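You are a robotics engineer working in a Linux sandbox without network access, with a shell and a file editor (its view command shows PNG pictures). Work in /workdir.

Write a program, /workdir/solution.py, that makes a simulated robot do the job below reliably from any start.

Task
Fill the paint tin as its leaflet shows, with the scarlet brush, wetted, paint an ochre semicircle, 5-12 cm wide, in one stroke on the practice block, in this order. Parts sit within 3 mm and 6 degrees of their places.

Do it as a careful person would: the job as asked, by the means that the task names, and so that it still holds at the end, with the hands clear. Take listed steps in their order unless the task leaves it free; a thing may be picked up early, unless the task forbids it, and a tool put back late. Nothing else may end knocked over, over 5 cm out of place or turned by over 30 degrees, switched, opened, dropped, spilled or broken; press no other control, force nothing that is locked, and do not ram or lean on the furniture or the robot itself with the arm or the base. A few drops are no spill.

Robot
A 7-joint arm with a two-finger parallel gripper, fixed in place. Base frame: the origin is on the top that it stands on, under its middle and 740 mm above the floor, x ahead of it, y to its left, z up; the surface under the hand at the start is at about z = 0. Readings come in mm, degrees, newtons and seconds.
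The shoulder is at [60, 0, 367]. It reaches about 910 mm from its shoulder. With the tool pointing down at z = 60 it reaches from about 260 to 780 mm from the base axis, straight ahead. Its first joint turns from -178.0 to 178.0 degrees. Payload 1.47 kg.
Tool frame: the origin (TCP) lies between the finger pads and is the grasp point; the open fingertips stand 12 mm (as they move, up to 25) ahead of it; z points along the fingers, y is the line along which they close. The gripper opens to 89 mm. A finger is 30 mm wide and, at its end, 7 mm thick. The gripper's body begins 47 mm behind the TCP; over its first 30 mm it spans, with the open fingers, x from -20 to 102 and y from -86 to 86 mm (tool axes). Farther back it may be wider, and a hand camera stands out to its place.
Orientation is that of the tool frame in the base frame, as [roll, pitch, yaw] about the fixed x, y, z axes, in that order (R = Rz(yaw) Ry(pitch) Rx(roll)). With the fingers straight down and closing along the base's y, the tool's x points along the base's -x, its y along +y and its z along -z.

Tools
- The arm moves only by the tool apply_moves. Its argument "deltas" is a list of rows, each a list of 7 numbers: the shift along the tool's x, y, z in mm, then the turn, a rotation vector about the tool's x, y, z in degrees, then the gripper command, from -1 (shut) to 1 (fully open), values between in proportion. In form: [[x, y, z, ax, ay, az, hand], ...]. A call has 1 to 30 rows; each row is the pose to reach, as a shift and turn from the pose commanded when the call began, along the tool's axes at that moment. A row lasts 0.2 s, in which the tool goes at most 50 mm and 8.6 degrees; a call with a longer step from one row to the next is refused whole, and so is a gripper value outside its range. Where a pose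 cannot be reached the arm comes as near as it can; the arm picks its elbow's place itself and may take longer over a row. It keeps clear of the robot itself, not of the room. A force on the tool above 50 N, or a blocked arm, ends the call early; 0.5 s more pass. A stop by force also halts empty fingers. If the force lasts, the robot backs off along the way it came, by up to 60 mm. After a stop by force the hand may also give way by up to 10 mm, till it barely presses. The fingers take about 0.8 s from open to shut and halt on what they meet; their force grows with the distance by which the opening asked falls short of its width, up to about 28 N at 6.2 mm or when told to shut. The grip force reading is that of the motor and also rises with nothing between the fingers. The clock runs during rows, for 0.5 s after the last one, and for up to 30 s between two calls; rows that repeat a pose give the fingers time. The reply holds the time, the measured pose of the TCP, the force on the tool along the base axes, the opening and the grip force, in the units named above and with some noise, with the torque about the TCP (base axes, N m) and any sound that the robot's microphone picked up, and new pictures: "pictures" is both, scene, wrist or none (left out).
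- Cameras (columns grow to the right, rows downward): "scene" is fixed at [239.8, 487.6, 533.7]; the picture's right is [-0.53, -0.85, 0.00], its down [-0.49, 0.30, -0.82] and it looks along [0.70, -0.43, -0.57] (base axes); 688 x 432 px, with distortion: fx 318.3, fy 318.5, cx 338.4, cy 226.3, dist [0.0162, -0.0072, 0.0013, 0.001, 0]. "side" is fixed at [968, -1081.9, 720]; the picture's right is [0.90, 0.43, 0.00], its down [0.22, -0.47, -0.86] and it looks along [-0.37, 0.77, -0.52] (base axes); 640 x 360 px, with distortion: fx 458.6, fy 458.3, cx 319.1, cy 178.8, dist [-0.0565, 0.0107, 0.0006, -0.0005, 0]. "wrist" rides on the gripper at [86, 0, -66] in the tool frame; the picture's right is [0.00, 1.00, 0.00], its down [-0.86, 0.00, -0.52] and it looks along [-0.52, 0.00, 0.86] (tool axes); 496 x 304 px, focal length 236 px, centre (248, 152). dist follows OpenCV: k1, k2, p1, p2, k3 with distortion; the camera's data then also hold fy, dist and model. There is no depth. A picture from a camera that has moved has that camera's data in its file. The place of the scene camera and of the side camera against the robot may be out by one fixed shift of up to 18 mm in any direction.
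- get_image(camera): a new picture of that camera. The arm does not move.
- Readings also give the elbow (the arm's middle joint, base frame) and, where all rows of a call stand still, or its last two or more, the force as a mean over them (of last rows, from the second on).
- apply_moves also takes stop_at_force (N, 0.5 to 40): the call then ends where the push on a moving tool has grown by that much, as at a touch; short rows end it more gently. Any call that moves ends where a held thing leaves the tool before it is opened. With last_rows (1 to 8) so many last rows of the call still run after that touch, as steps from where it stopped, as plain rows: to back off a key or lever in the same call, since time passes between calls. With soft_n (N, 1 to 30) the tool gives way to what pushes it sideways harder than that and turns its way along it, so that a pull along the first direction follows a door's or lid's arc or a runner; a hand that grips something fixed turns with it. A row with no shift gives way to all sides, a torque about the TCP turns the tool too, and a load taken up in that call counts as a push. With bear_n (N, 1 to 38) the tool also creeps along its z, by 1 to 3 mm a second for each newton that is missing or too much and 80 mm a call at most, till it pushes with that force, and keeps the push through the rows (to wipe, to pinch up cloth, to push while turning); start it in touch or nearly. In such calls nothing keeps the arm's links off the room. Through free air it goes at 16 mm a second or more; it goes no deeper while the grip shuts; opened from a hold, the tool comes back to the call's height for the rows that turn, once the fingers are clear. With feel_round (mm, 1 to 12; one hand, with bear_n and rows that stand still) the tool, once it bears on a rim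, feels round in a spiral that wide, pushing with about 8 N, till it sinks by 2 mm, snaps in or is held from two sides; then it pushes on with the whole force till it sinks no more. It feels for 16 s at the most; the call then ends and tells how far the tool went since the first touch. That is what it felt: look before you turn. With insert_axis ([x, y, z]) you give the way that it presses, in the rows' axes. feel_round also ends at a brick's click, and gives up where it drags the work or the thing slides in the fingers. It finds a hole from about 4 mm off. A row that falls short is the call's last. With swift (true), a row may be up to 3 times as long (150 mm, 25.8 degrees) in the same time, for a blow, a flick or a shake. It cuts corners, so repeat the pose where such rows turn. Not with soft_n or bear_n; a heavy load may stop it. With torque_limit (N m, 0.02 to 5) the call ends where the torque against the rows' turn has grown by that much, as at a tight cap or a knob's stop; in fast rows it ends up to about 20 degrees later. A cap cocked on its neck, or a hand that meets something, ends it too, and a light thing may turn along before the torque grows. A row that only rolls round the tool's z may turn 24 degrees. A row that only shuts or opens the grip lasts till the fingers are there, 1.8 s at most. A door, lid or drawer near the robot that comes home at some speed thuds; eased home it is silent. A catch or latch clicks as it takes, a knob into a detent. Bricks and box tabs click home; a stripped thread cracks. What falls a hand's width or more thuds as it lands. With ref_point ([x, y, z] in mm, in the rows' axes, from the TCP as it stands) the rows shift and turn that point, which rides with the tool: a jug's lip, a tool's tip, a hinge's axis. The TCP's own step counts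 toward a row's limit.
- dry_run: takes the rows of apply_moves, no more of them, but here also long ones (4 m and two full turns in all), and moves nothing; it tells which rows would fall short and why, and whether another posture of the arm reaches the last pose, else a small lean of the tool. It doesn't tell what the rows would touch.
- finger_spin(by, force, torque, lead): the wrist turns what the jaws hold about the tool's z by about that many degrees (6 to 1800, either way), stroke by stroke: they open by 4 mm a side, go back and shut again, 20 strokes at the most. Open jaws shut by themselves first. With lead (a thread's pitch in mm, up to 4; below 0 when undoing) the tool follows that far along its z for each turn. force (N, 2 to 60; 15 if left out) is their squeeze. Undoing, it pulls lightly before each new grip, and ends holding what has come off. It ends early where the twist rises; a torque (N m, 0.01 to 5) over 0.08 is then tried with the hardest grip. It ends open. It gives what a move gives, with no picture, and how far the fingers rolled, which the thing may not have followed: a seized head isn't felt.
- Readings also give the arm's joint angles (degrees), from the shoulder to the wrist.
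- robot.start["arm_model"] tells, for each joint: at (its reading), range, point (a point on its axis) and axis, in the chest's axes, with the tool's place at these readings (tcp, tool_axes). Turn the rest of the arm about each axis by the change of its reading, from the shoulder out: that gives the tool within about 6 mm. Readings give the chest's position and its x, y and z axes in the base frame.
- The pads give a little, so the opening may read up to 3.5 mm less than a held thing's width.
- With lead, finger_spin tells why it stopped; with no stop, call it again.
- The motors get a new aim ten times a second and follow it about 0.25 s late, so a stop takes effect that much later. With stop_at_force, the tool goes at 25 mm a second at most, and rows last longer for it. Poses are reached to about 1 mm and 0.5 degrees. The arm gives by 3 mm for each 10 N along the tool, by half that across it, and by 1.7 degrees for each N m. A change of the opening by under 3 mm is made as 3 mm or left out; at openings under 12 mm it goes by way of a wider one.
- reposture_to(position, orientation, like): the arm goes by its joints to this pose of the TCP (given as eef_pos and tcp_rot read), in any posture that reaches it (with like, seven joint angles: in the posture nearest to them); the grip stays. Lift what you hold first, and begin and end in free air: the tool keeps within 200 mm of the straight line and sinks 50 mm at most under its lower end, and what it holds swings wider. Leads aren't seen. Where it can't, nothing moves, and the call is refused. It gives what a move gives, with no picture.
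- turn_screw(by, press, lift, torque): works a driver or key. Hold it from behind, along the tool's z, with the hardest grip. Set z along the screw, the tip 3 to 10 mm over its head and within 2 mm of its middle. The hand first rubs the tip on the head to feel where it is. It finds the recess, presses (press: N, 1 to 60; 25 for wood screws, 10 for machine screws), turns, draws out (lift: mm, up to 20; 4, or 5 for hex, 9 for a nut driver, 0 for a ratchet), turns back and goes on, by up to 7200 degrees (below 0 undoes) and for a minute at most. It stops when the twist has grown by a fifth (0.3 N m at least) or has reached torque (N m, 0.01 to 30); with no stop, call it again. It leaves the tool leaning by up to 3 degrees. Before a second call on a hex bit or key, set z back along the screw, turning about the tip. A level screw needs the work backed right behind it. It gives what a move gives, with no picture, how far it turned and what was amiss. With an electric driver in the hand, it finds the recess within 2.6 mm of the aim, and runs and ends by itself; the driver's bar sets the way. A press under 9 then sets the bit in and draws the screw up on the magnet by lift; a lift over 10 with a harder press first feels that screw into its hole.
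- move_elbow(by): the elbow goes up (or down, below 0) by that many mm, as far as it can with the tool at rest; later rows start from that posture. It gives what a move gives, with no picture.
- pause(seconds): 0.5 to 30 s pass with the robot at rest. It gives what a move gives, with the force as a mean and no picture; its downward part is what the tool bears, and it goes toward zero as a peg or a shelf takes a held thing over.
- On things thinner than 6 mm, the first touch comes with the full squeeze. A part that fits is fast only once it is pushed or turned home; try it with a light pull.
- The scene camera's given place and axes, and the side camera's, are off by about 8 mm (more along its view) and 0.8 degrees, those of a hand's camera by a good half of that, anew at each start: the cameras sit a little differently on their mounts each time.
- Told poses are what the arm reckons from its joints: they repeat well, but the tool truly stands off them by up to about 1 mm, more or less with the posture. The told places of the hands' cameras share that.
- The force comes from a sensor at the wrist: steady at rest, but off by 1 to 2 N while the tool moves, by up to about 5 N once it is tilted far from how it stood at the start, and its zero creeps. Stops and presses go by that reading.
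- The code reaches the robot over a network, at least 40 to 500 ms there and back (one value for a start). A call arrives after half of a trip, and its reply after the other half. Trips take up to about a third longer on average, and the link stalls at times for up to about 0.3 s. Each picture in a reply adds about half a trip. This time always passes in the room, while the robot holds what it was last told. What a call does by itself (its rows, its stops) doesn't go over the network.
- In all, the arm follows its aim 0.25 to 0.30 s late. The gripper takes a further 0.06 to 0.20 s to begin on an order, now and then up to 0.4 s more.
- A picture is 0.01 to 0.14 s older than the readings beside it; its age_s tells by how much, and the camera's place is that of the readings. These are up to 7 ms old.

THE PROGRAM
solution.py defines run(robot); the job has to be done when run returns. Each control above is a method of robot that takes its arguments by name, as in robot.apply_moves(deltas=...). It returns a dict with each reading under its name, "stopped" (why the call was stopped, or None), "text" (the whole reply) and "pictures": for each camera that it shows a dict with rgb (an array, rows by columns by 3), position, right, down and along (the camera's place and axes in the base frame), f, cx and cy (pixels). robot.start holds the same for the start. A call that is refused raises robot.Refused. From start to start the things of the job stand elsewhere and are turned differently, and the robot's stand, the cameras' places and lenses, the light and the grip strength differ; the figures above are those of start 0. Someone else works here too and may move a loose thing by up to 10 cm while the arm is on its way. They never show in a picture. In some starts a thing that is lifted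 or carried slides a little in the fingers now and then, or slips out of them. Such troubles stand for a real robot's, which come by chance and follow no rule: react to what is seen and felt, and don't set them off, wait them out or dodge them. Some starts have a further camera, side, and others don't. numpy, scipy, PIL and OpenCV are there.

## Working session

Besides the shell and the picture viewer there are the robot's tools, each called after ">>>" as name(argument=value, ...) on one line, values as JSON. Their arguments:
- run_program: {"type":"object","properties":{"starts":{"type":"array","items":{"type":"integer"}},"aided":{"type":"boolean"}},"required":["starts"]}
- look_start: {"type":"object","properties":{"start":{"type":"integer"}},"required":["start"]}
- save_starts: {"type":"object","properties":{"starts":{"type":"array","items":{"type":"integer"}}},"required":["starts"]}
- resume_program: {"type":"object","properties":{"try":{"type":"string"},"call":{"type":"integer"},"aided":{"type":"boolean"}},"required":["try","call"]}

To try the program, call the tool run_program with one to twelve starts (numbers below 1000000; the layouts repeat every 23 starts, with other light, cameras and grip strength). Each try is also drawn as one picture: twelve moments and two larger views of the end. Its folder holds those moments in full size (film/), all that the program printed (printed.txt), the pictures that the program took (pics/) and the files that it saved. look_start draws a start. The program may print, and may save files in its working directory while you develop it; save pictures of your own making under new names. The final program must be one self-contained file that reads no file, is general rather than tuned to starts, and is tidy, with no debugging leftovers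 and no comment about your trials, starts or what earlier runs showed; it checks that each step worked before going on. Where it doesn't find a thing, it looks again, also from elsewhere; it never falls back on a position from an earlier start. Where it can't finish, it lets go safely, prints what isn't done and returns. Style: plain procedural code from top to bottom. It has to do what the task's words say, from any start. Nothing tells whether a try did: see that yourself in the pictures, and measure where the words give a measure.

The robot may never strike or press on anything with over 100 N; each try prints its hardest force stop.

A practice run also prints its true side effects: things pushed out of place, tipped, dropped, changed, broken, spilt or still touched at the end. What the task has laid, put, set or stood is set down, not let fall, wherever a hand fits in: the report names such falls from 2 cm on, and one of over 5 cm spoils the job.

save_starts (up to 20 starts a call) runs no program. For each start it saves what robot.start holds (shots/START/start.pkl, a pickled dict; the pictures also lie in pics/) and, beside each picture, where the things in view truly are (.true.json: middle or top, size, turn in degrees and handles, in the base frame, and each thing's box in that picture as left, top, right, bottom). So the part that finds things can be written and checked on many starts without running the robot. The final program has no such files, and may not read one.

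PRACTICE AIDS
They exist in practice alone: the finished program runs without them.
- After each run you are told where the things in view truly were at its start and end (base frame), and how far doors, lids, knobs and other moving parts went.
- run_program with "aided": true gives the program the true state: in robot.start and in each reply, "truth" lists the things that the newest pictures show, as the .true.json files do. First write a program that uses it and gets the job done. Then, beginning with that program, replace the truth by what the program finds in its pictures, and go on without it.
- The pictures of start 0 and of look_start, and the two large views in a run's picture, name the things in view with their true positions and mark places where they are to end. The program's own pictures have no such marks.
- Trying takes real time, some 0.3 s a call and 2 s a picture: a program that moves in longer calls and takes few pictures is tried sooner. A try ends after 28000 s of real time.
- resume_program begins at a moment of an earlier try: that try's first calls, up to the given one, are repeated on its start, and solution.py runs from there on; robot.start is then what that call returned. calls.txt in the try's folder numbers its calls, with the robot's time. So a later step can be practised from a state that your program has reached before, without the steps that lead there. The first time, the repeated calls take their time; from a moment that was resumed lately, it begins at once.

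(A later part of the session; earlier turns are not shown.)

View /workdir/v/a.png

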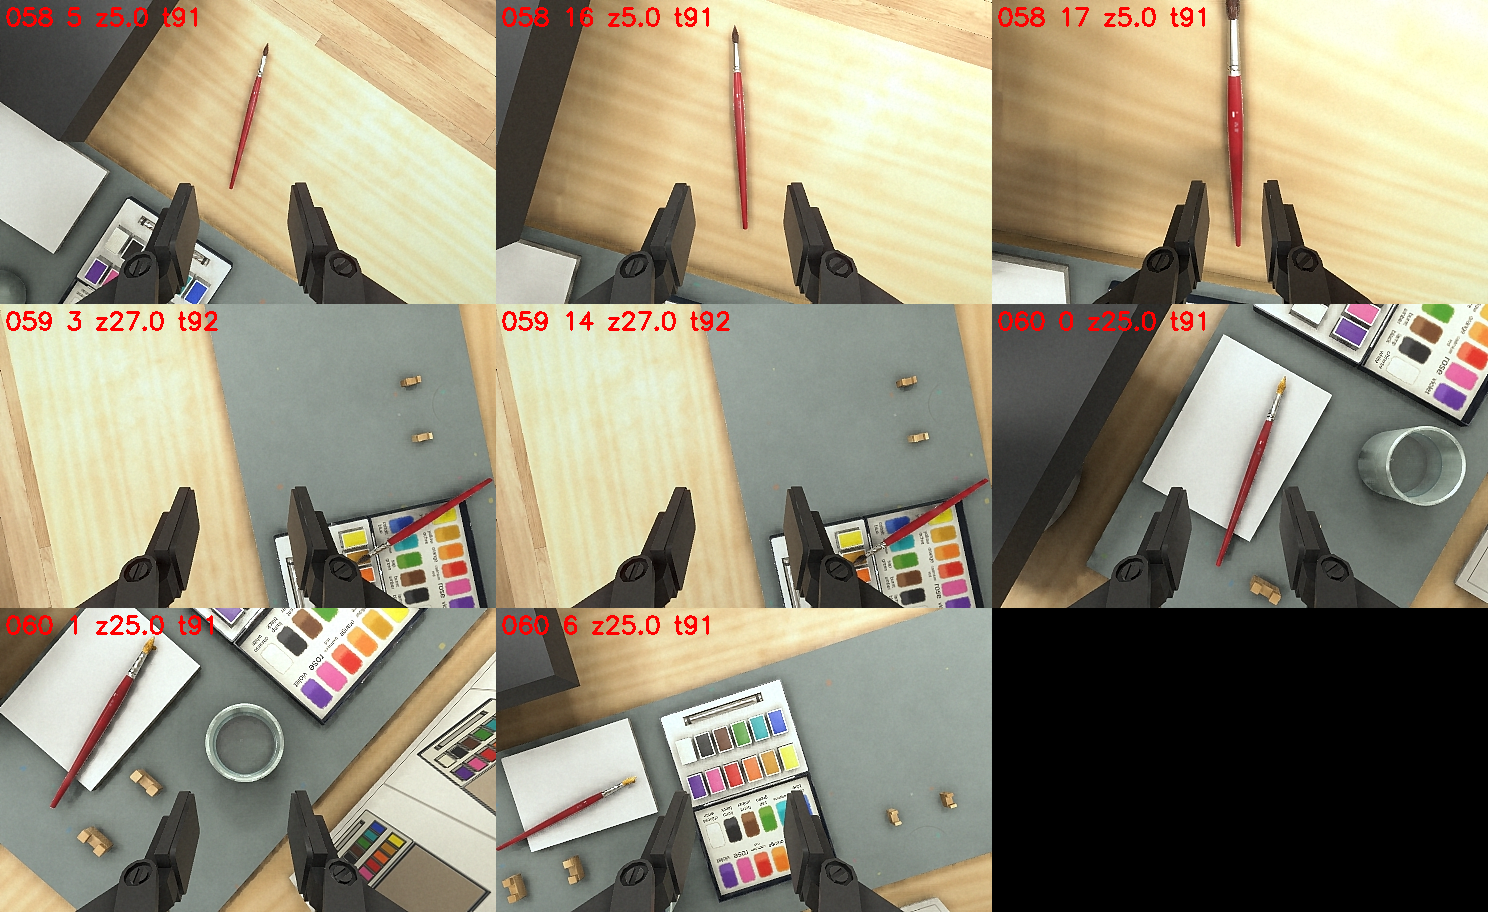

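```bash
cd /workdir && wc -l dev/p/*.py && cat dev/p/d_survey.py
```

```text
   120 dev/p/a_head.py
   286 dev/p/b_arm.py
   369 dev/p/c_cam.py
   247 dev/p/d_survey.py
   136 dev/p/e_pan.py
   174 dev/p/f_find.py
   528 dev/p/g_fill.py
   311 dev/p/h_paint.py
    62 dev/p/y_main.py
    40 dev/p/z_collect.py
  2273 total
# ---------------------------------------------------------------- the bench

def bench_grid(z, pitch):
    return level_grid(S["tin"], BENCH_LOW, BENCH_HIGH, z, pitch)


def clear_sight(view, points):
    """Where a picture shows the points, steeply enough from above."""
    line = points - view["pose"][0]
    steep = np.linalg.norm(line[..., :2], axis=-1) < -1.15 * line[..., 2]
    return seen_at(view, points)[1] & steep & ~stand_hides(view["pose"][0], points, 2)


def survey(height, slant=None):
    """Pictures from above that together show the bench within the arm's reach."""
    cells = bench_grid(10, 10)
    wanted = np.linalg.norm(cells - S["shoulder"] * [1, 1, 0], axis=2) < 900
    wanted &= ~stand_hides(cells + 900 * UP, cells, 15)
    views = []
    for _ in range(16):
        density = cv2.GaussianBlur(wanted.astype(np.float32), (0, 0), 6, borderType=cv2.BORDER_CONSTANT) * wanted
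        if density.max() < 0.05:
            break
        target = cells.reshape(-1, 3)[density.argmax()]
        wanted &= np.linalg.norm(cells - target, axis=2) > 40
        try:
            views.append(look_at(target, height, slant))
        except Trouble:
            continue
        wanted &= cv2.erode(clear_sight(views[-1], cells).astype(np.uint8), np.ones((5, 5), np.uint8)) == 0
    return views


def draw_block(x, y):
    """The block's border, leaving out the middle that gets painted."""
    return painted(x, [(within(x, y, (0, 0), BLOCK + 14), MAT_GREY), (within(x, y, (0, 0), BLOCK), 235),
                       (within(x, y, (0, 0), BLOCK - 11), np.nan)])


def draw_cup(x, y):
    off = np.abs(np.hypot(x, y) - CUP_RADIUS + 1.7)
    return painted(x, [(off < 7, (90, 98, 95)), (off < 1.7, (165, 178, 170))])


def draw_tube(x, y):
    return painted(x, [(within(x, y, (0, 0), (58, 5)) | within(x, y, (0, 0), (28, 11)), (90, 98, 95)),
                       (within(x, y, (0, 0), (50.5, 4)), (200, 195, 190)),
                       (within(np.abs(x), y, (BAND + 1, 0), (1.9, 4.5)), (55, 52, 52))])


def draw_brush(x, y):
    """The brush about its middle, with the tip towards -x."""
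    body = np.abs(y) < np.interp(x, [-100, -90, -83, -54, -25, 0, 100], [0.3, 3.3, 2.5, 3.6, 5.1, 5, 2.2], 0, 0)
    return painted(x, [(within(x, y, (0, 0), (107, 7)), (95, 100, 97)), (body, (85, 65, 58)),
                       (body & (x > -83), (185, 183, 178)), (body & (x > -54), (160, 38, 48))])


# For each thing: its drawing, the drawing's radius and height, after what turn it looks the same, the
# least score that counts as found, and the half size of the box that holds it.
THINGS = {"block": (draw_block, 128, PAPER_TOP, 180, 0.7, (*BLOCK, PAPER_TOP / 2)),
          "cup": (draw_cup, 40, CUP_TOP, 1, 0.35, (CUP_RADIUS, CUP_RADIUS, CUP_TOP / 2)),
          "tube": (draw_tube, 60, TUBE_LEVEL, 180, 0.45, (51, 5, 14.5)),
          "brush": (draw_brush, 108, BRUSH_LEVEL, 360, 0.55, (101, 5.5, 16.5))}


def set_thing(name, pose):
    S[name] = pose
    half = THINGS[name][5]
    add_box(name, (pose[0] * [1, 1, 0] + UP * half[2], pose[1]), half, 0.5 if name == "block" else 3)


def note_rests(name):
    places, half = RESTS[name]
    for x in places:
        add_box(f"rest {x}", (to_base(S[name], [x, 0, half[2]]), S[name][1]), half, 0.5)


def refine_thing(name, views, pose, z=None, stages=((8, 1.0, 1.0), (1.5, 0.5, 0.4))):
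    draw, radius, level, period = THINGS[name][:4]
    for reach, pitch, step in stages:
        yaws = step * np.arange(-2, 3) if period > 1 else [0]
        score, pose = best_matches(views, draw, radius, z or level, pose, reach, pitch, yaws)[0]
    return score, pose


def locate_thing(name, views, frame, reach):
    """A thing's pose within reach of a frame's origin, or None."""
    draw, radius, level, period, needed = THINGS[name][:5]
    found = best_matches(views, draw, radius, level, frame, reach, 2.5, np.arange(0, period, 4), 2,
                         lambda points: taken(points, name))
    found = [refine_thing(name, views, pose, stages=[(5, 1.0, 1.0)]) for _, pose in found]
    score, pose = max(found, key=lambda match: match[0])
    return pose if score > needed else None


def find_again(name, distance):
    """Look for a thing where it was, and failing that all over the bench: the picture from close by."""
    for _ in range(2):
        view = look_at(S[name][0] + UP * THINGS[name][2], distance)
        pose = locate_thing(name, [view], S[name], 20)
        if pose is not None:
            set_thing(name, pose)
            return view
        pose = locate_thing(name, survey(300), (S["tin"][0] * [1, 1, 0], S["tin"][1]), 450)
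        if pose is not None:
            set_thing(name, pose)
    raise Trouble(f"the {name} was not found")


def on_tin(points, margin=0.0):
    x, y, _ = np.moveaxis(to_local(S["tin"], points), -1, 0)
    return within(x, y, (0, 63), (82 + margin, 126 + margin))


def over_tray(point):
    return bool(np.all(np.abs(to_local(S["tin"], point)[:2]) < TRAY))


def on_block(points):
    return np.all(np.abs(to_local(S["block"], points)[..., :2]) < BLOCK, axis=-1)


def on_white(points):
    return on_tin(points) | on_block(points)


def white_balance(views):
    """How the camera shows white, from the chart in the lid, as factors near 1."""
    paper = to_base(S["tin"], grid_points(SWATCHES[WHITE, 0] + np.arange(-4, 5, 2),
                                          SWATCHES[WHITE, 1] + np.arange(-10, 11, 2), (CHART_TOP,)))
    whites = [np.median(rgb, axis=0) for view in views for rgb, visible in [seen_at(view, paper)] if visible.all()]
    white = min(whites, key=max, default=np.ones(3))
    return (white / white.mean()).astype(np.float32)


def warmth(rgb):
    rgb = rgb / S["white"]
    return (rgb[..., 0] - rgb[..., 2]) / (rgb.sum(axis=-1) + 30)


def find_mat(views):
    """Measure the mat that the tin lies on, and the leaflet that leans behind it."""
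    points = bench_grid(MAT_TOP, 1.5)
    rgb, known = from_above(views, points)
    grey = np.median(warmth(rgb[known & on_tin(points, 25) & ~on_tin(points, 8)]))
    plain = known & (warmth(rgb) < grey + 0.05) & (rgb[..., 0] < 215) | on_tin(points)
    plain = cv2.morphologyEx(plain.astype(np.uint8), cv2.MORPH_CLOSE, np.ones((3, 3), np.uint8))
    plain = cv2.morphologyEx(plain, cv2.MORPH_OPEN, np.ones((31, 31), np.uint8))
    labels = cv2.connectedComponents(plain)[1]
    spots = to_local(S["tin"], points[labels == np.median(labels[on_tin(points)])])[:, :2]
    centre, _, yaw = cv2.minAreaRect(spots.astype(np.float32))
    yaw = wrap(yaw, 90)
    spots = (spots - centre) @ about_z(yaw)[:2, :2]
    S["mat"] = to_base(S["tin"], [*centre, 0]) * [1, 1, 0], S["tin"][1] @ about_z(yaw)
    S["mat half"] = half = np.abs(spots).max(axis=0) + 0.7
    box_between("mat", S["mat"], [*-half, 0], [*half, MAT_TOP], 0.5)

    points = level_grid(S["mat"], (-half[0], half[1] + 12), (half[0], half[1] + 100), 0, 1.5)
    rgb, known = from_above(views, points)
    wood = np.median(warmth(rgb[:6][known[:6]]))
    paper = (known & (warmth(rgb) < 0.55 * wood)).astype(np.uint8)
    paper = cv2.morphologyEx(cv2.medianBlur(paper, 3), cv2.MORPH_OPEN, np.ones((3, 41), np.uint8))
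    rows = np.nonzero(paper.sum(axis=1) > 120)[0]
    if len(rows):
        foot = to_local(S["mat"], points[rows[0]])
        run = foot[paper[rows[0]:rows[0] + 12].any(axis=0), 0]
        leaflet_box(S["mat"], min(run.min(), run.max() - 430) - 8, max(run.max(), run.min() + 430) + 8, foot[0, 1] - 1)


def leaflet_box(frame, left, right, foot):
    box_between("leaflet", (to_base(frame, [0, foot, 0]), frame[1] @ about_x(-LEAFLET_LEAN)),
                [left, 0, 0], [right, 120, 330], 2)


def room_obstacles():
    """Keep off the leaflet, the wall and its shelf behind the lid, and above the things not yet located."""
    leaflet_box(S["tin"], -280, 280, 255)
    box_between("wall", S["tin"], [-2000, 490, 0], [2000, 600, 2000], 10)
    box_between("shelf", S["tin"], [-2000, 165, 670], [2000, 600, 900], 5)
    keep_above(CUP_TOP + 5)


def keep_above(height):
    box_between("clutter", S["tin"], [-700, -400, 0], [700, 400, height])


def on_mat(point, margin=0.0):
    return bool(np.all(np.abs(to_local(S["mat"], point)[:2]) < S["mat half"] + margin))


def taken(points, but=None):
    """Where the tin and the other things that are known stand."""
    covered = on_tin(points, 4)
    for name, extra in (("block", 3), ("cup", 8), ("tube", 7), ("brush", 9), ("leaflet", 7)):
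        if name in S["boxes"] and name != but:
            centre, axes, half, _ = S["boxes"][name]
            covered |= np.all(np.abs(to_local((centre, axes), points)) < half + [3, extra, 60], axis=-1)
    return covered


def peaks_of(strength, points, least):
    strength = cv2.GaussianBlur(strength, (0, 0), 4.5)
    peaks = (strength == cv2.dilate(strength, np.ones((25, 25), np.uint8))) & (strength > least)
    return list(points[peaks][np.argsort(-strength[peaks])])


def standing_out(rgb):
    """How much each spot differs from its surroundings both along and across, which straight edges do not."""
    changes = []
    for line in (np.ones((1, 41), np.uint8), np.ones((41, 1), np.uint8)):
        ground = [cv2.morphologyEx(cv2.morphologyEx(rgb, first, line), second, line)
                  for first, second in itertools.permutations((cv2.MORPH_OPEN, cv2.MORPH_CLOSE))]
        change = contrasts(rgb - (ground[0] + ground[1]) / 2)
        change[..., 0] *= np.where(change[..., 0] > 0, 1.0, 0.7)
        changes.append(np.linalg.norm(change, axis=2))
    return np.minimum(*changes)


def loose_spots(views):
    """Places where something new of a pan's size stands out from the bench, the clearest first."""
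    points = bench_grid(14, 1.5)
    free = ~taken(points)
    total, weights = np.zeros(free.shape), np.full(free.shape, 1e-6)
    for view in views:
        clear = clear_sight(view, points) & free
        if clear.any():
            weight = clear * np.exp(-(np.linalg.norm((points - view["pose"][0])[..., :2], axis=2) / 130) ** 2)
            total += weight * np.minimum(standing_out(filled(seen_at(view, points)[0], clear)), 70)
            weights += weight
    for pan in S["pans"]:
        total[np.linalg.norm((points - pan["pose"][0])[..., :2], axis=2) < 18] = 0
    return peaks_of(total / weights, points, 14)


def new_spots(before, view):
    """Places where something has come to lie since an earlier picture from the same posture."""
    points = bench_grid(18, 1.5)
    clear = clear_sight(view, points) & clear_sight(before, points)
    for i in S["seated"]:
        clear &= ~within(*np.moveaxis(to_local(S["tin"], points)[..., :2], -1, 0), WELLS[i], PAN + 7)
    now, then = seen_at(view, points)[0], seen_at(before, points)[0]
    change = np.linalg.norm(contrasts(now - np.clip(now, cv2.erode(then, None), cv2.dilate(then, None))), axis=2)
    standing = np.reshape(loose_spots([view]), (-1, 3))
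    return [spot for spot in peaks_of(np.minimum(change, 70) * clear, points, 20)
            if taken(spot, "leaflet") or np.any(np.linalg.norm(standing - spot, axis=1) < 18)]
```

```bash
cd /workdir && cat dev/p/h_paint.py && cat dev/p/y_main.py && cat dev/z_r4.py
```

```text
# ---------------------------------------------------------------- painting
#
# A hold on the brush is (side, tilt, aside, ahead, lever): side 0 has the camera towards the handle's end
# and 180 towards the tip, and tilt is the tool's tilt at which the brush lies level. Under a push of a few
# newtons the brush pivots between the pads, about a point that lies aside and ahead of the TCP and a
# lever's length from the tip. So the tip is kept on a surface by rolling the hand steadily about that
# point, by the "feed".

def brush_tool(hold, tip, yaw, slope, feed=0.0):
    """The tool's pose with the brush's tip at a point and its handle rising at a slope towards yaw."""
    side, tilt, aside, ahead, lever = hold
    sign = -1 if side else 1
    R = hand_down(yaw + side, tilt + (slope + feed) * sign)
    return tip + about_z(yaw) @ about_y(-slope) @ [lever, 0, 0] + R @ [aside * sign, 0, -ahead], R


def pivoted(hold, feed):
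    side, tilt, *pivot = hold
    return side, tilt + feed * (-1 if side else 1), *pivot


def on_brush(hold, along, across=(0,)):
    """Points of the held brush in the tool's frame, by their distances from its tip and from its axis."""
    return to_local(brush_tool(hold, np.zeros(3), 0, 0), grid_points(along, across, (0,)))


def brush_balls(hold):
    along = np.arange(0, 201, 12.5)
    return np.c_[on_brush(hold, along), np.minimum(along / 3, 5)]


def keep_brush(hold):
    S["hold"], S["load"] = hold, brush_balls(hold)


def measure_brush(view):
    """Note how far the brush has slid in the fingers, by where its scarlet handle begins."""
    along = np.arange(30, 62, 0.25)
    points = to_base(tool_pose(), on_brush(S["hold"], along, np.arange(-2, 2.1, 0.5)))
    rgb = seen_at(view, points)[0].reshape(len(along), -1, 3)
    redness = np.median((rgb[..., 0] - rgb[..., 1]) / (rgb.sum(axis=2) + 30), axis=1)
    rise = gaussian_filter1d(redness, 4, order=1)
    if rise.max() < 0.012:
        raise Trouble("the brush does not show in the fingers as it should")
    keep_brush((*S["hold"][:4], S["hold"][4] + FERRULE_END - along[rise.argmax()]))


def lying_brush_tool(hold, pose, level):
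    return brush_tool(hold, to_base(pose, [-100, 0, level]), heading(pose[1][:, 0]), 0)


def steepening_feed(hold):
    """The feed that brings the brush as near the fingers' direction as it can be pressed."""
    return hold[1] - 45


def steepening_path(hold, yaw, slope):
    """Each path is a list of (tip, slope, feed). This one presses the handle's end on a free place."""
    tip = S["free place"] + 2.5 * UP - about_z(yaw) @ about_y(-slope) @ [200, 0, 0]
    return [(tip, slope, feed) for feed in np.linspace(0, steepening_feed(hold) - 1.5, 16)]


def dipping_path(hold, yaw, slope):
    return [(S["cup"][0] - about_z(yaw) @ [11, 0, 0] + UP * 30, slope, 0)]


def rubbing_path(hold, yaw, slope):
    return [(to_base(well_pose(OCHRE), [0, 5 * np.sin(k * np.pi / 4), PAN[2]]), slope, feed)
            for k, feed in enumerate(np.linspace(2, RUB_FEED + 1, 73))]


def chatter(path, yaw):
    """How apt the tip is to hop, as it does where a steep brush is pushed along."""
    return max(-(b[0] - a[0]) @ about_z(yaw)[:, 0] / (np.linalg.norm(b[0] - a[0]) + 0.1) * np.tan(np.radians(a[1]))
               for a, b in zip(path, path[1:] + path[-1:]))


def paper_frame(place):
    """A frame at a place on the practice block, which faces the way that the tin does."""
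    centre, R = S["block"]
    R = R @ about_z(180 * (R[:, 0] @ S["tin"][1][:, 0] < 0))
    return to_base((centre, R), [*place, PAPER_TOP]), R


def stroke_path(hold, yaw, slope):
    """The semicircle, gone round in the smoothest way."""
    angles = np.linspace(0, np.pi, 10)
    figure = np.r_[np.c_[-np.cos(angles), np.sin(angles), 0 * angles], grid_points((0.33, -0.33, -1), (0,), (0,))]
    paths = []
    for mirror, order in itertools.product((1, -1), (1, -1)):
        tips = FIGURE_RADIUS * (figure[::order] * [mirror, 1, 1] - [0, 0.5, 0])
        tips = to_base(paper_frame(S["figure place"]), tips)
        run = np.r_[0, np.cumsum(np.linalg.norm(np.diff(tips, axis=0), axis=1))]
        landing = [(tips[0], slope, feed) for feed in (-6, -3, 0)]
        paths.append(landing + [(tip, slope + (LAST_SLOPE - slope) * part, 3 + (STROKE_FEED - 3) * part)
                                for tip, part in zip(tips, run / run[-1])])
    return min(paths, key=lambda path: chatter(path, yaw))


# For each stage: its path, the slopes that suit it, and the height from which the brush comes down.
STAGES = {"steepen": (steepening_path, (-25, -21), HOVER), "dip": (dipping_path, (50, 45, 55), CUP_TOP + 20),
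          "rub": (rubbing_path, (40, 35), HOVER), "stroke": (stroke_path, (27, 31, 35, 39), HOVER)}


def plan_stage(name, hold):
    """The direction and slope of the brush in which the arm best does a stage, or None."""
    path_for, slopes, top = STAGES[name]
    load, plans = brush_balls(hold), []
    for slope, yaw in itertools.product(slopes, range(0, 360, 20)):
        path = path_for(hold, yaw, slope)
        poses = [brush_tool(hold, tip, yaw, *rest) for tip, *rest in path]
        checked = poses[::len(poses) // 8 + 1] + [poses[-1], (poses[-1][0] + 30 * UP, poses[-1][1])]
        raised = load[to_base(poses[0], load[:, :3])[:, 2] > top + 20]
        room = min(hand_room(*pose, 10, ("clutter",), raised) for pose in checked)
        reach = plan_reach(*poses[0], 10, (), load, top) if room > 3 else None
        end = reach and follow_poses(reach["hover"], checked, 10, ("clutter",), room=1)
        if within_limits(end, 8) and within_limits(reach["hover"], 8):
            cost = awkwardness(reach["hover"]) + awkwardness(end) + 3 * abs(slopes[0] - slope) + 2 * max(0, 20 - room)
            cost += 80 * chatter(path, yaw) * (name == "stroke")
            plans.append({**reach, "yaw": yaw, "slope": slope, "start": path[0][0], "poses": poses, "cost": cost})
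    return min(plans, key=lambda plan: plan["cost"] + 0.5 * effort(plan["hover"]), default=None)


def brush_grips(level):
    """The ways to take the brush, each as deep in the fingers as the floor under it allows."""
    floor, plans = max(levels_near(S["brush"][0], 20)), []
    for side, tilt in itertools.product((180, 0), (0, 10, 19, 22, 26, 31)):
        aside = 15 - tilt / 6
        grip, lever = (side, -tilt if side else tilt, aside), BRUSH_GRIP - aside
        p, R = lying_brush_tool((*grip, tip_ahead(10), lever), S["brush"], level)
        depth = min(12, (p[2] - lowest(R, 10) - floor - 1.5) / -R[2, 2])
        hold = *grip, tip_ahead(10) - depth, lever
        reach = plan_reach(*lying_brush_tool(hold, S["brush"], level), 30, ("brush",), brush_balls(hold))
        if depth > 1 and reach is not None:
            plans.append({**reach, "hold": hold, "cost": 2 * awkwardness(reach["hover"]) + 3 * (12 - depth)})
    return plans


def painting_grips():
    """Choose a blank place on the block: the grips, with the tip in the camera's sight, that do for all stages."""
    grips = [plan for plan in brush_grips(BRUSH_LEVEL) if plan["hold"][0] == 180]
    blank = [place for place in FIGURE_PLACES if place not in S["figures"]]
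    for place in sorted(blank, key=lambda place: abs(np.linalg.norm(paper_frame(place)[0] - S["shoulder"]) - 600)):
        S["figure place"], plans = place, []
        for plan in grips:
            stages = [plan_stage(name, pivoted(plan["hold"], steepening_feed(plan["hold"]) + feed))
                      for name, feed in (("dip", 0), ("rub", 0), ("stroke", RUB_FEED))]
            if all(stages):
                plans.append({**plan, "cost": plan["cost"] + sum(stage["cost"] for stage in stages)})
        if plans:
            return plans
    raise Trouble("no blank place on the block can be painted on")


def brush_level():
    """The height of the brush's middle: on its rests, or on whatever it lies on."""
    x, y, _ = to_local(S["brush home"], S["brush"][0])
    if abs(x) < 30 and abs(y) < 5 and S["brush"][1][:, 0] @ S["brush home"][1][:, 0] > 0.99:
        return BRUSH_LEVEL
    return max(levels_near(S["brush"][0], 5)) + 5


def take_brush(plans):
    if not plans:
        raise Trouble("no way to hold the brush")
    plan = min(plans, key=lambda option: option["cost"])
    score, pose = refine_thing("brush", [hover_over(plan)], S["brush"], brush_level())
    if score < 0.35 or abs(to_local(S["brush"], pose[0])[1]) > 4:
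        raise Trouble("the brush is no longer as it was")
    drop_box("brush")
    take(plan, 9.7)
    S["held"] = "brush"
    keep_brush(plan["hold"])


def go_to_stage(name):
    plan = plan_stage(name, S["hold"])
    carry_to(plan)
    return plan


def steepen_brush():
    """Pivot the brush in the fingers, so that its tip points more nearly the way that they do."""
    for S["free place"] in free_places(60)[:24:2]:
        if plan_stage("steepen", S["hold"]) is not None:
            break
    poses = go_to_stage("steepen")["poses"]
    if move_to(*poses[0], 8, stop_at_force=8) or run_rows(poses, stop_at_force=15):
        raise Trouble("the brush did not pivot")
    keep_brush(pivoted(S["hold"], steepening_feed(S["hold"])))
    withdraw()


def wet_brush():
    plan = go_to_stage("dip")
    p, R = plan["tool"]
    move_to(p + plan["lift"], R)
    if move_to(p, R, 5, stop_at_force=4):
        raise Trouble("the brush met something in the cup")
    command("pause", seconds=1.5)
    check_hold()
    withdraw(10)


def lift_brush(feed, level):
    keep_brush(pivoted(S["hold"], feed))
    move_by(UP * (HOVER - level + 3), 8)
    S["way out"] = None


def take_up_paint():
    """Feel for the ochre paint with the tip, and rub on it."""
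    find_tin_again()
    plan = go_to_stage("rub")
    measure_brush(look())
    yaw, slope = plan["yaw"], plan["slope"]
    path = rubbing_path(S["hold"], yaw, slope)
    high = touch_down(*brush_tool(S["hold"], path[0][0], yaw, slope), 2, 9)
    if abs(high) > 8:
        raise Trouble("the tip did not meet the paint where it should")
    keep_brush(pivoted(S["hold"], -np.degrees(high / S["hold"][4] / np.cos(np.radians(slope)))))
    for first in range(0, len(path), 25):
        run_rows([brush_tool(S["hold"], tip, yaw, *rest) for tip, *rest in path[first:first + 25]], stop_at_force=15)
    lift_brush(RUB_FEED, WELL_FLOOR + 2 * PAN[2])


def tuft_is_ochre(view):
    """Whether the held brush's tuft shows a strong yellow, against the white of the block."""
    points = to_base(tool_pose(), on_brush(S["hold"], TUFT + np.arange(-4, 4.1, 0.5), np.arange(-4, 4.1, 0.5)))
    tuft = seen_at(view, points)[0] / S["white"]
    paper = seen_at(view, level_grid(S["block"], -BLOCK, BLOCK, PAPER_TOP, 3))[0].mean(axis=2)
    return np.percentile(tuft[:, 0] - tuft[:, 2], 85) > 0.45 * np.percentile(paper, 75)


def make_stroke():
    """The whole figure in one slow call, from above the paper to above it again."""
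    view = find_again("block", 230)
    measure_brush(view)
    if not tuft_is_ochre(view):
        raise Trouble("the brush did not take up enough paint")
    plan = go_to_stage("stroke")
    poses, S["figures"][S["figure place"]] = plan["poses"], plan["start"]
    stopped = run_rows(poses + [(poses[-1][0] + 8 * UP, poses[-1][1])], stop_at_force=20)
    lift_brush(STROKE_FEED - 1, PAPER_TOP)
    if stopped:
        raise Trouble("the stroke was cut short")


def return_brush():
    """Lay the brush on its rests. Where the hand cannot tilt enough, the rests press it level."""
    side, level_at, *pivot = S["hold"]
    for tilt in level_at + np.array(sorted(range(-45, 46, 3), key=abs)):
        reach = plan_reach(*lying_brush_tool((side, tilt, *pivot), S["brush home"], BRUSH_LEVEL), 26, (), S["load"])
        if reach is not None and hand_room(*reach["tool"], 10, ("clutter",)) > 1:
            carry_to(reach)
            touch_down(*reach["tool"], 4 if tilt == level_at else 11, 1.5)
            let_go(26)
            return set_thing("brush", S["brush home"])
    raise Trouble("the brush's rests cannot be reached")


def put_brush_away():
    """See that the brush lies on its rests, and put it there if it does not."""
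    find_again("brush", 200)
    if brush_level() == BRUSH_LEVEL:
        return True
    take_brush(brush_grips(brush_level()))
    return_brush()
    return False


def is_one_line(rgb, excused):
    """Whether a picture, at a pixel to the mm, shows a closed line of paint over 5 cm wide, and unbroken.

    Where the tip has hopped, the line has a gap, a neck, or a darker spot where its parts overlap.
    """
    line = warmth(rgb) > np.percentile(warmth(rgb)[~excused], 15) + 0.06
    core = distance_transform_edt(np.pad(line | excused, 1))[1:-1, 1:-1] > 4.5
    enclosed = binary_fill_holes(core) & ~line & ~excused
    if enclosed.sum() < 80 or np.count_nonzero(line.sum(axis=0) > 3) < 55:
        return False
    density = np.log(np.median(rgb[enclosed, 1]) / (rgb[..., 1] + 1))[core & ~excused]
    return np.sum(density > 1.42 * np.percentile(density, 75)) < 4


def semicircle_shows():
    """Look at the last figure on the block. Its two ends may overlap."""
    place, start = list(S["figures"].items())[-1]
    set_opening(89)
    view = find_again("block", 230)
    points = level_grid(paper_frame(place), (-42, -30), (42, 30), 0, 1)
    rgb, visible = seen_at(view, points)
    return is_one_line(rgb, ~visible | (np.linalg.norm(points - start, axis=2) < 17))


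def paint():
    """One try at the semicircle, on a blank place of the block: True once it shows there."""
    if S["figures"] and semicircle_shows():
        return True
    find_again("block", 230)
    find_again("cup", 190)
    if not put_brush_away():
        return False
    take_brush(painting_grips())
    steepen_brush()
    wet_brush()
    take_up_paint()
    make_stroke()
    return_brush()
    return semicircle_shows()

# ---------------------------------------------------------------- the job

def begin(robot):
    S.clear()
    S.update({"robot": robot, "now": robot.start, "grip": 1.0, "load": None, "held": None, "way out": None,
              "boxes": {}, "packed": {}, "hands": {}, "mount": np.zeros(6), "edges": pan_edges(),
              "seated": set(), "pans": [], "failed grips": [], "figures": {}, "numbers": itertools.count(),
              "chance": np.random.default_rng(0)})
    learn_arm(robot.start)
    stand_obstacles()


def get_bearings():
    """Find the tin, settle the camera's mounting on it, and go over the bench round it."""
    set_tin(find_tin())
    room_obstacles()
    set_tin(calibrate(S["tin"]))
    room_obstacles()
    S["survey"] = views = survey(300)
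    S["white"] = white_balance(views)
    find_mat(views)
    for name in THINGS:
        frame = S["tin"][0] * [1, 1, 0], S["tin"][1]
        pose = locate_thing(name, views, frame, 450) or locate_thing(name, survey(240), frame, 450)
        if pose is None:
            raise Trouble(f"the {name} was not found")
        set_thing(name, pose)
    for name in RESTS:
        note_rests(name)
    S["tube level"], S["brush home"] = TUBE_LEVEL, S["brush"]
    keep_above(CLUTTER_TOP)
    examine_spots(loose_spots(views), lambda: len(S["pans"]) == len(NAMES))
    return True


def stand_clear():
    withdraw()
    for height in (150, 80, 40):
        p, R = tool_pose()
        q = follow_poses(joints(), [(p + UP * height * t, R) for t in (0.3, 0.6, 1)], opening(), ("clutter",))
        if q is not None:
            move_by(UP * height)
            return


def run(robot):
    begin(robot)
    steps = [("finding the things", get_bearings, 2)]
    steps += [(f"the {name} pan", fill_well, 16, i) for i, name in enumerate(NAMES)]
    steps += [("the tube", stow_tube, 12), ("the semicircle", paint, 6), ("putting the brush back", put_brush_away, 4)]
    for done, (_, *step) in enumerate(steps):
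        if not keep_trying(*step):
            print("Not done: " + ", ".join(name for name, *_ in steps[done:]))
            break
    else:
        print("The tin is filled and the semicircle is painted.")
    try:
        if S["held"] is not None:
            recover()
        stand_clear()
    except Trouble as trouble:
        print(f"The hand could not be moved clear: {trouble}")

def run(robot):
    global go_to_stage
    D = pickle.load(open('/workdir/runs/041_start38/dbg.pkl', 'rb')); S.clear(); S.update(D['S'])
    S.update({'robot': robot, 'now': robot.start, 'packed': {}, 'numbers': itertools.count(100), 'grip': -0.1, 'held': None, 'way out': None, 'load': None, 'survey': [], 'figures': {}})
    del D
    todo = open('/workdir/dev/drop.txt').read().split('\n'); stage = [todo[0]]
    open('/workdir/dev/drop.txt', 'w').write('\n'.join(todo[1:] + todo[:1]))
    real = go_to_stage
    def go_to_stage(name):
        plan = real(name)
        if name in stage:
            stage.clear(); _print('drop at', name); set_opening(25); set_opening(0); check_hold()
        return plan
    try:
        command('pause', seconds=0.5)
        print(keep_trying(paint, 6) and keep_trying(put_brush_away, 4))
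    except Exception: _print(traceback.format_exc()[-900:])
    open('log.txt', 'w').write('\n'.join(LOG) + '\n')
    pickle.dump({'views': VIEWS, 'S': {k: v for k, v in S.items() if k not in ('robot', 'now', 'survey', 'numbers', 'packed')}}, open('dbg.pkl', 'wb'))
```

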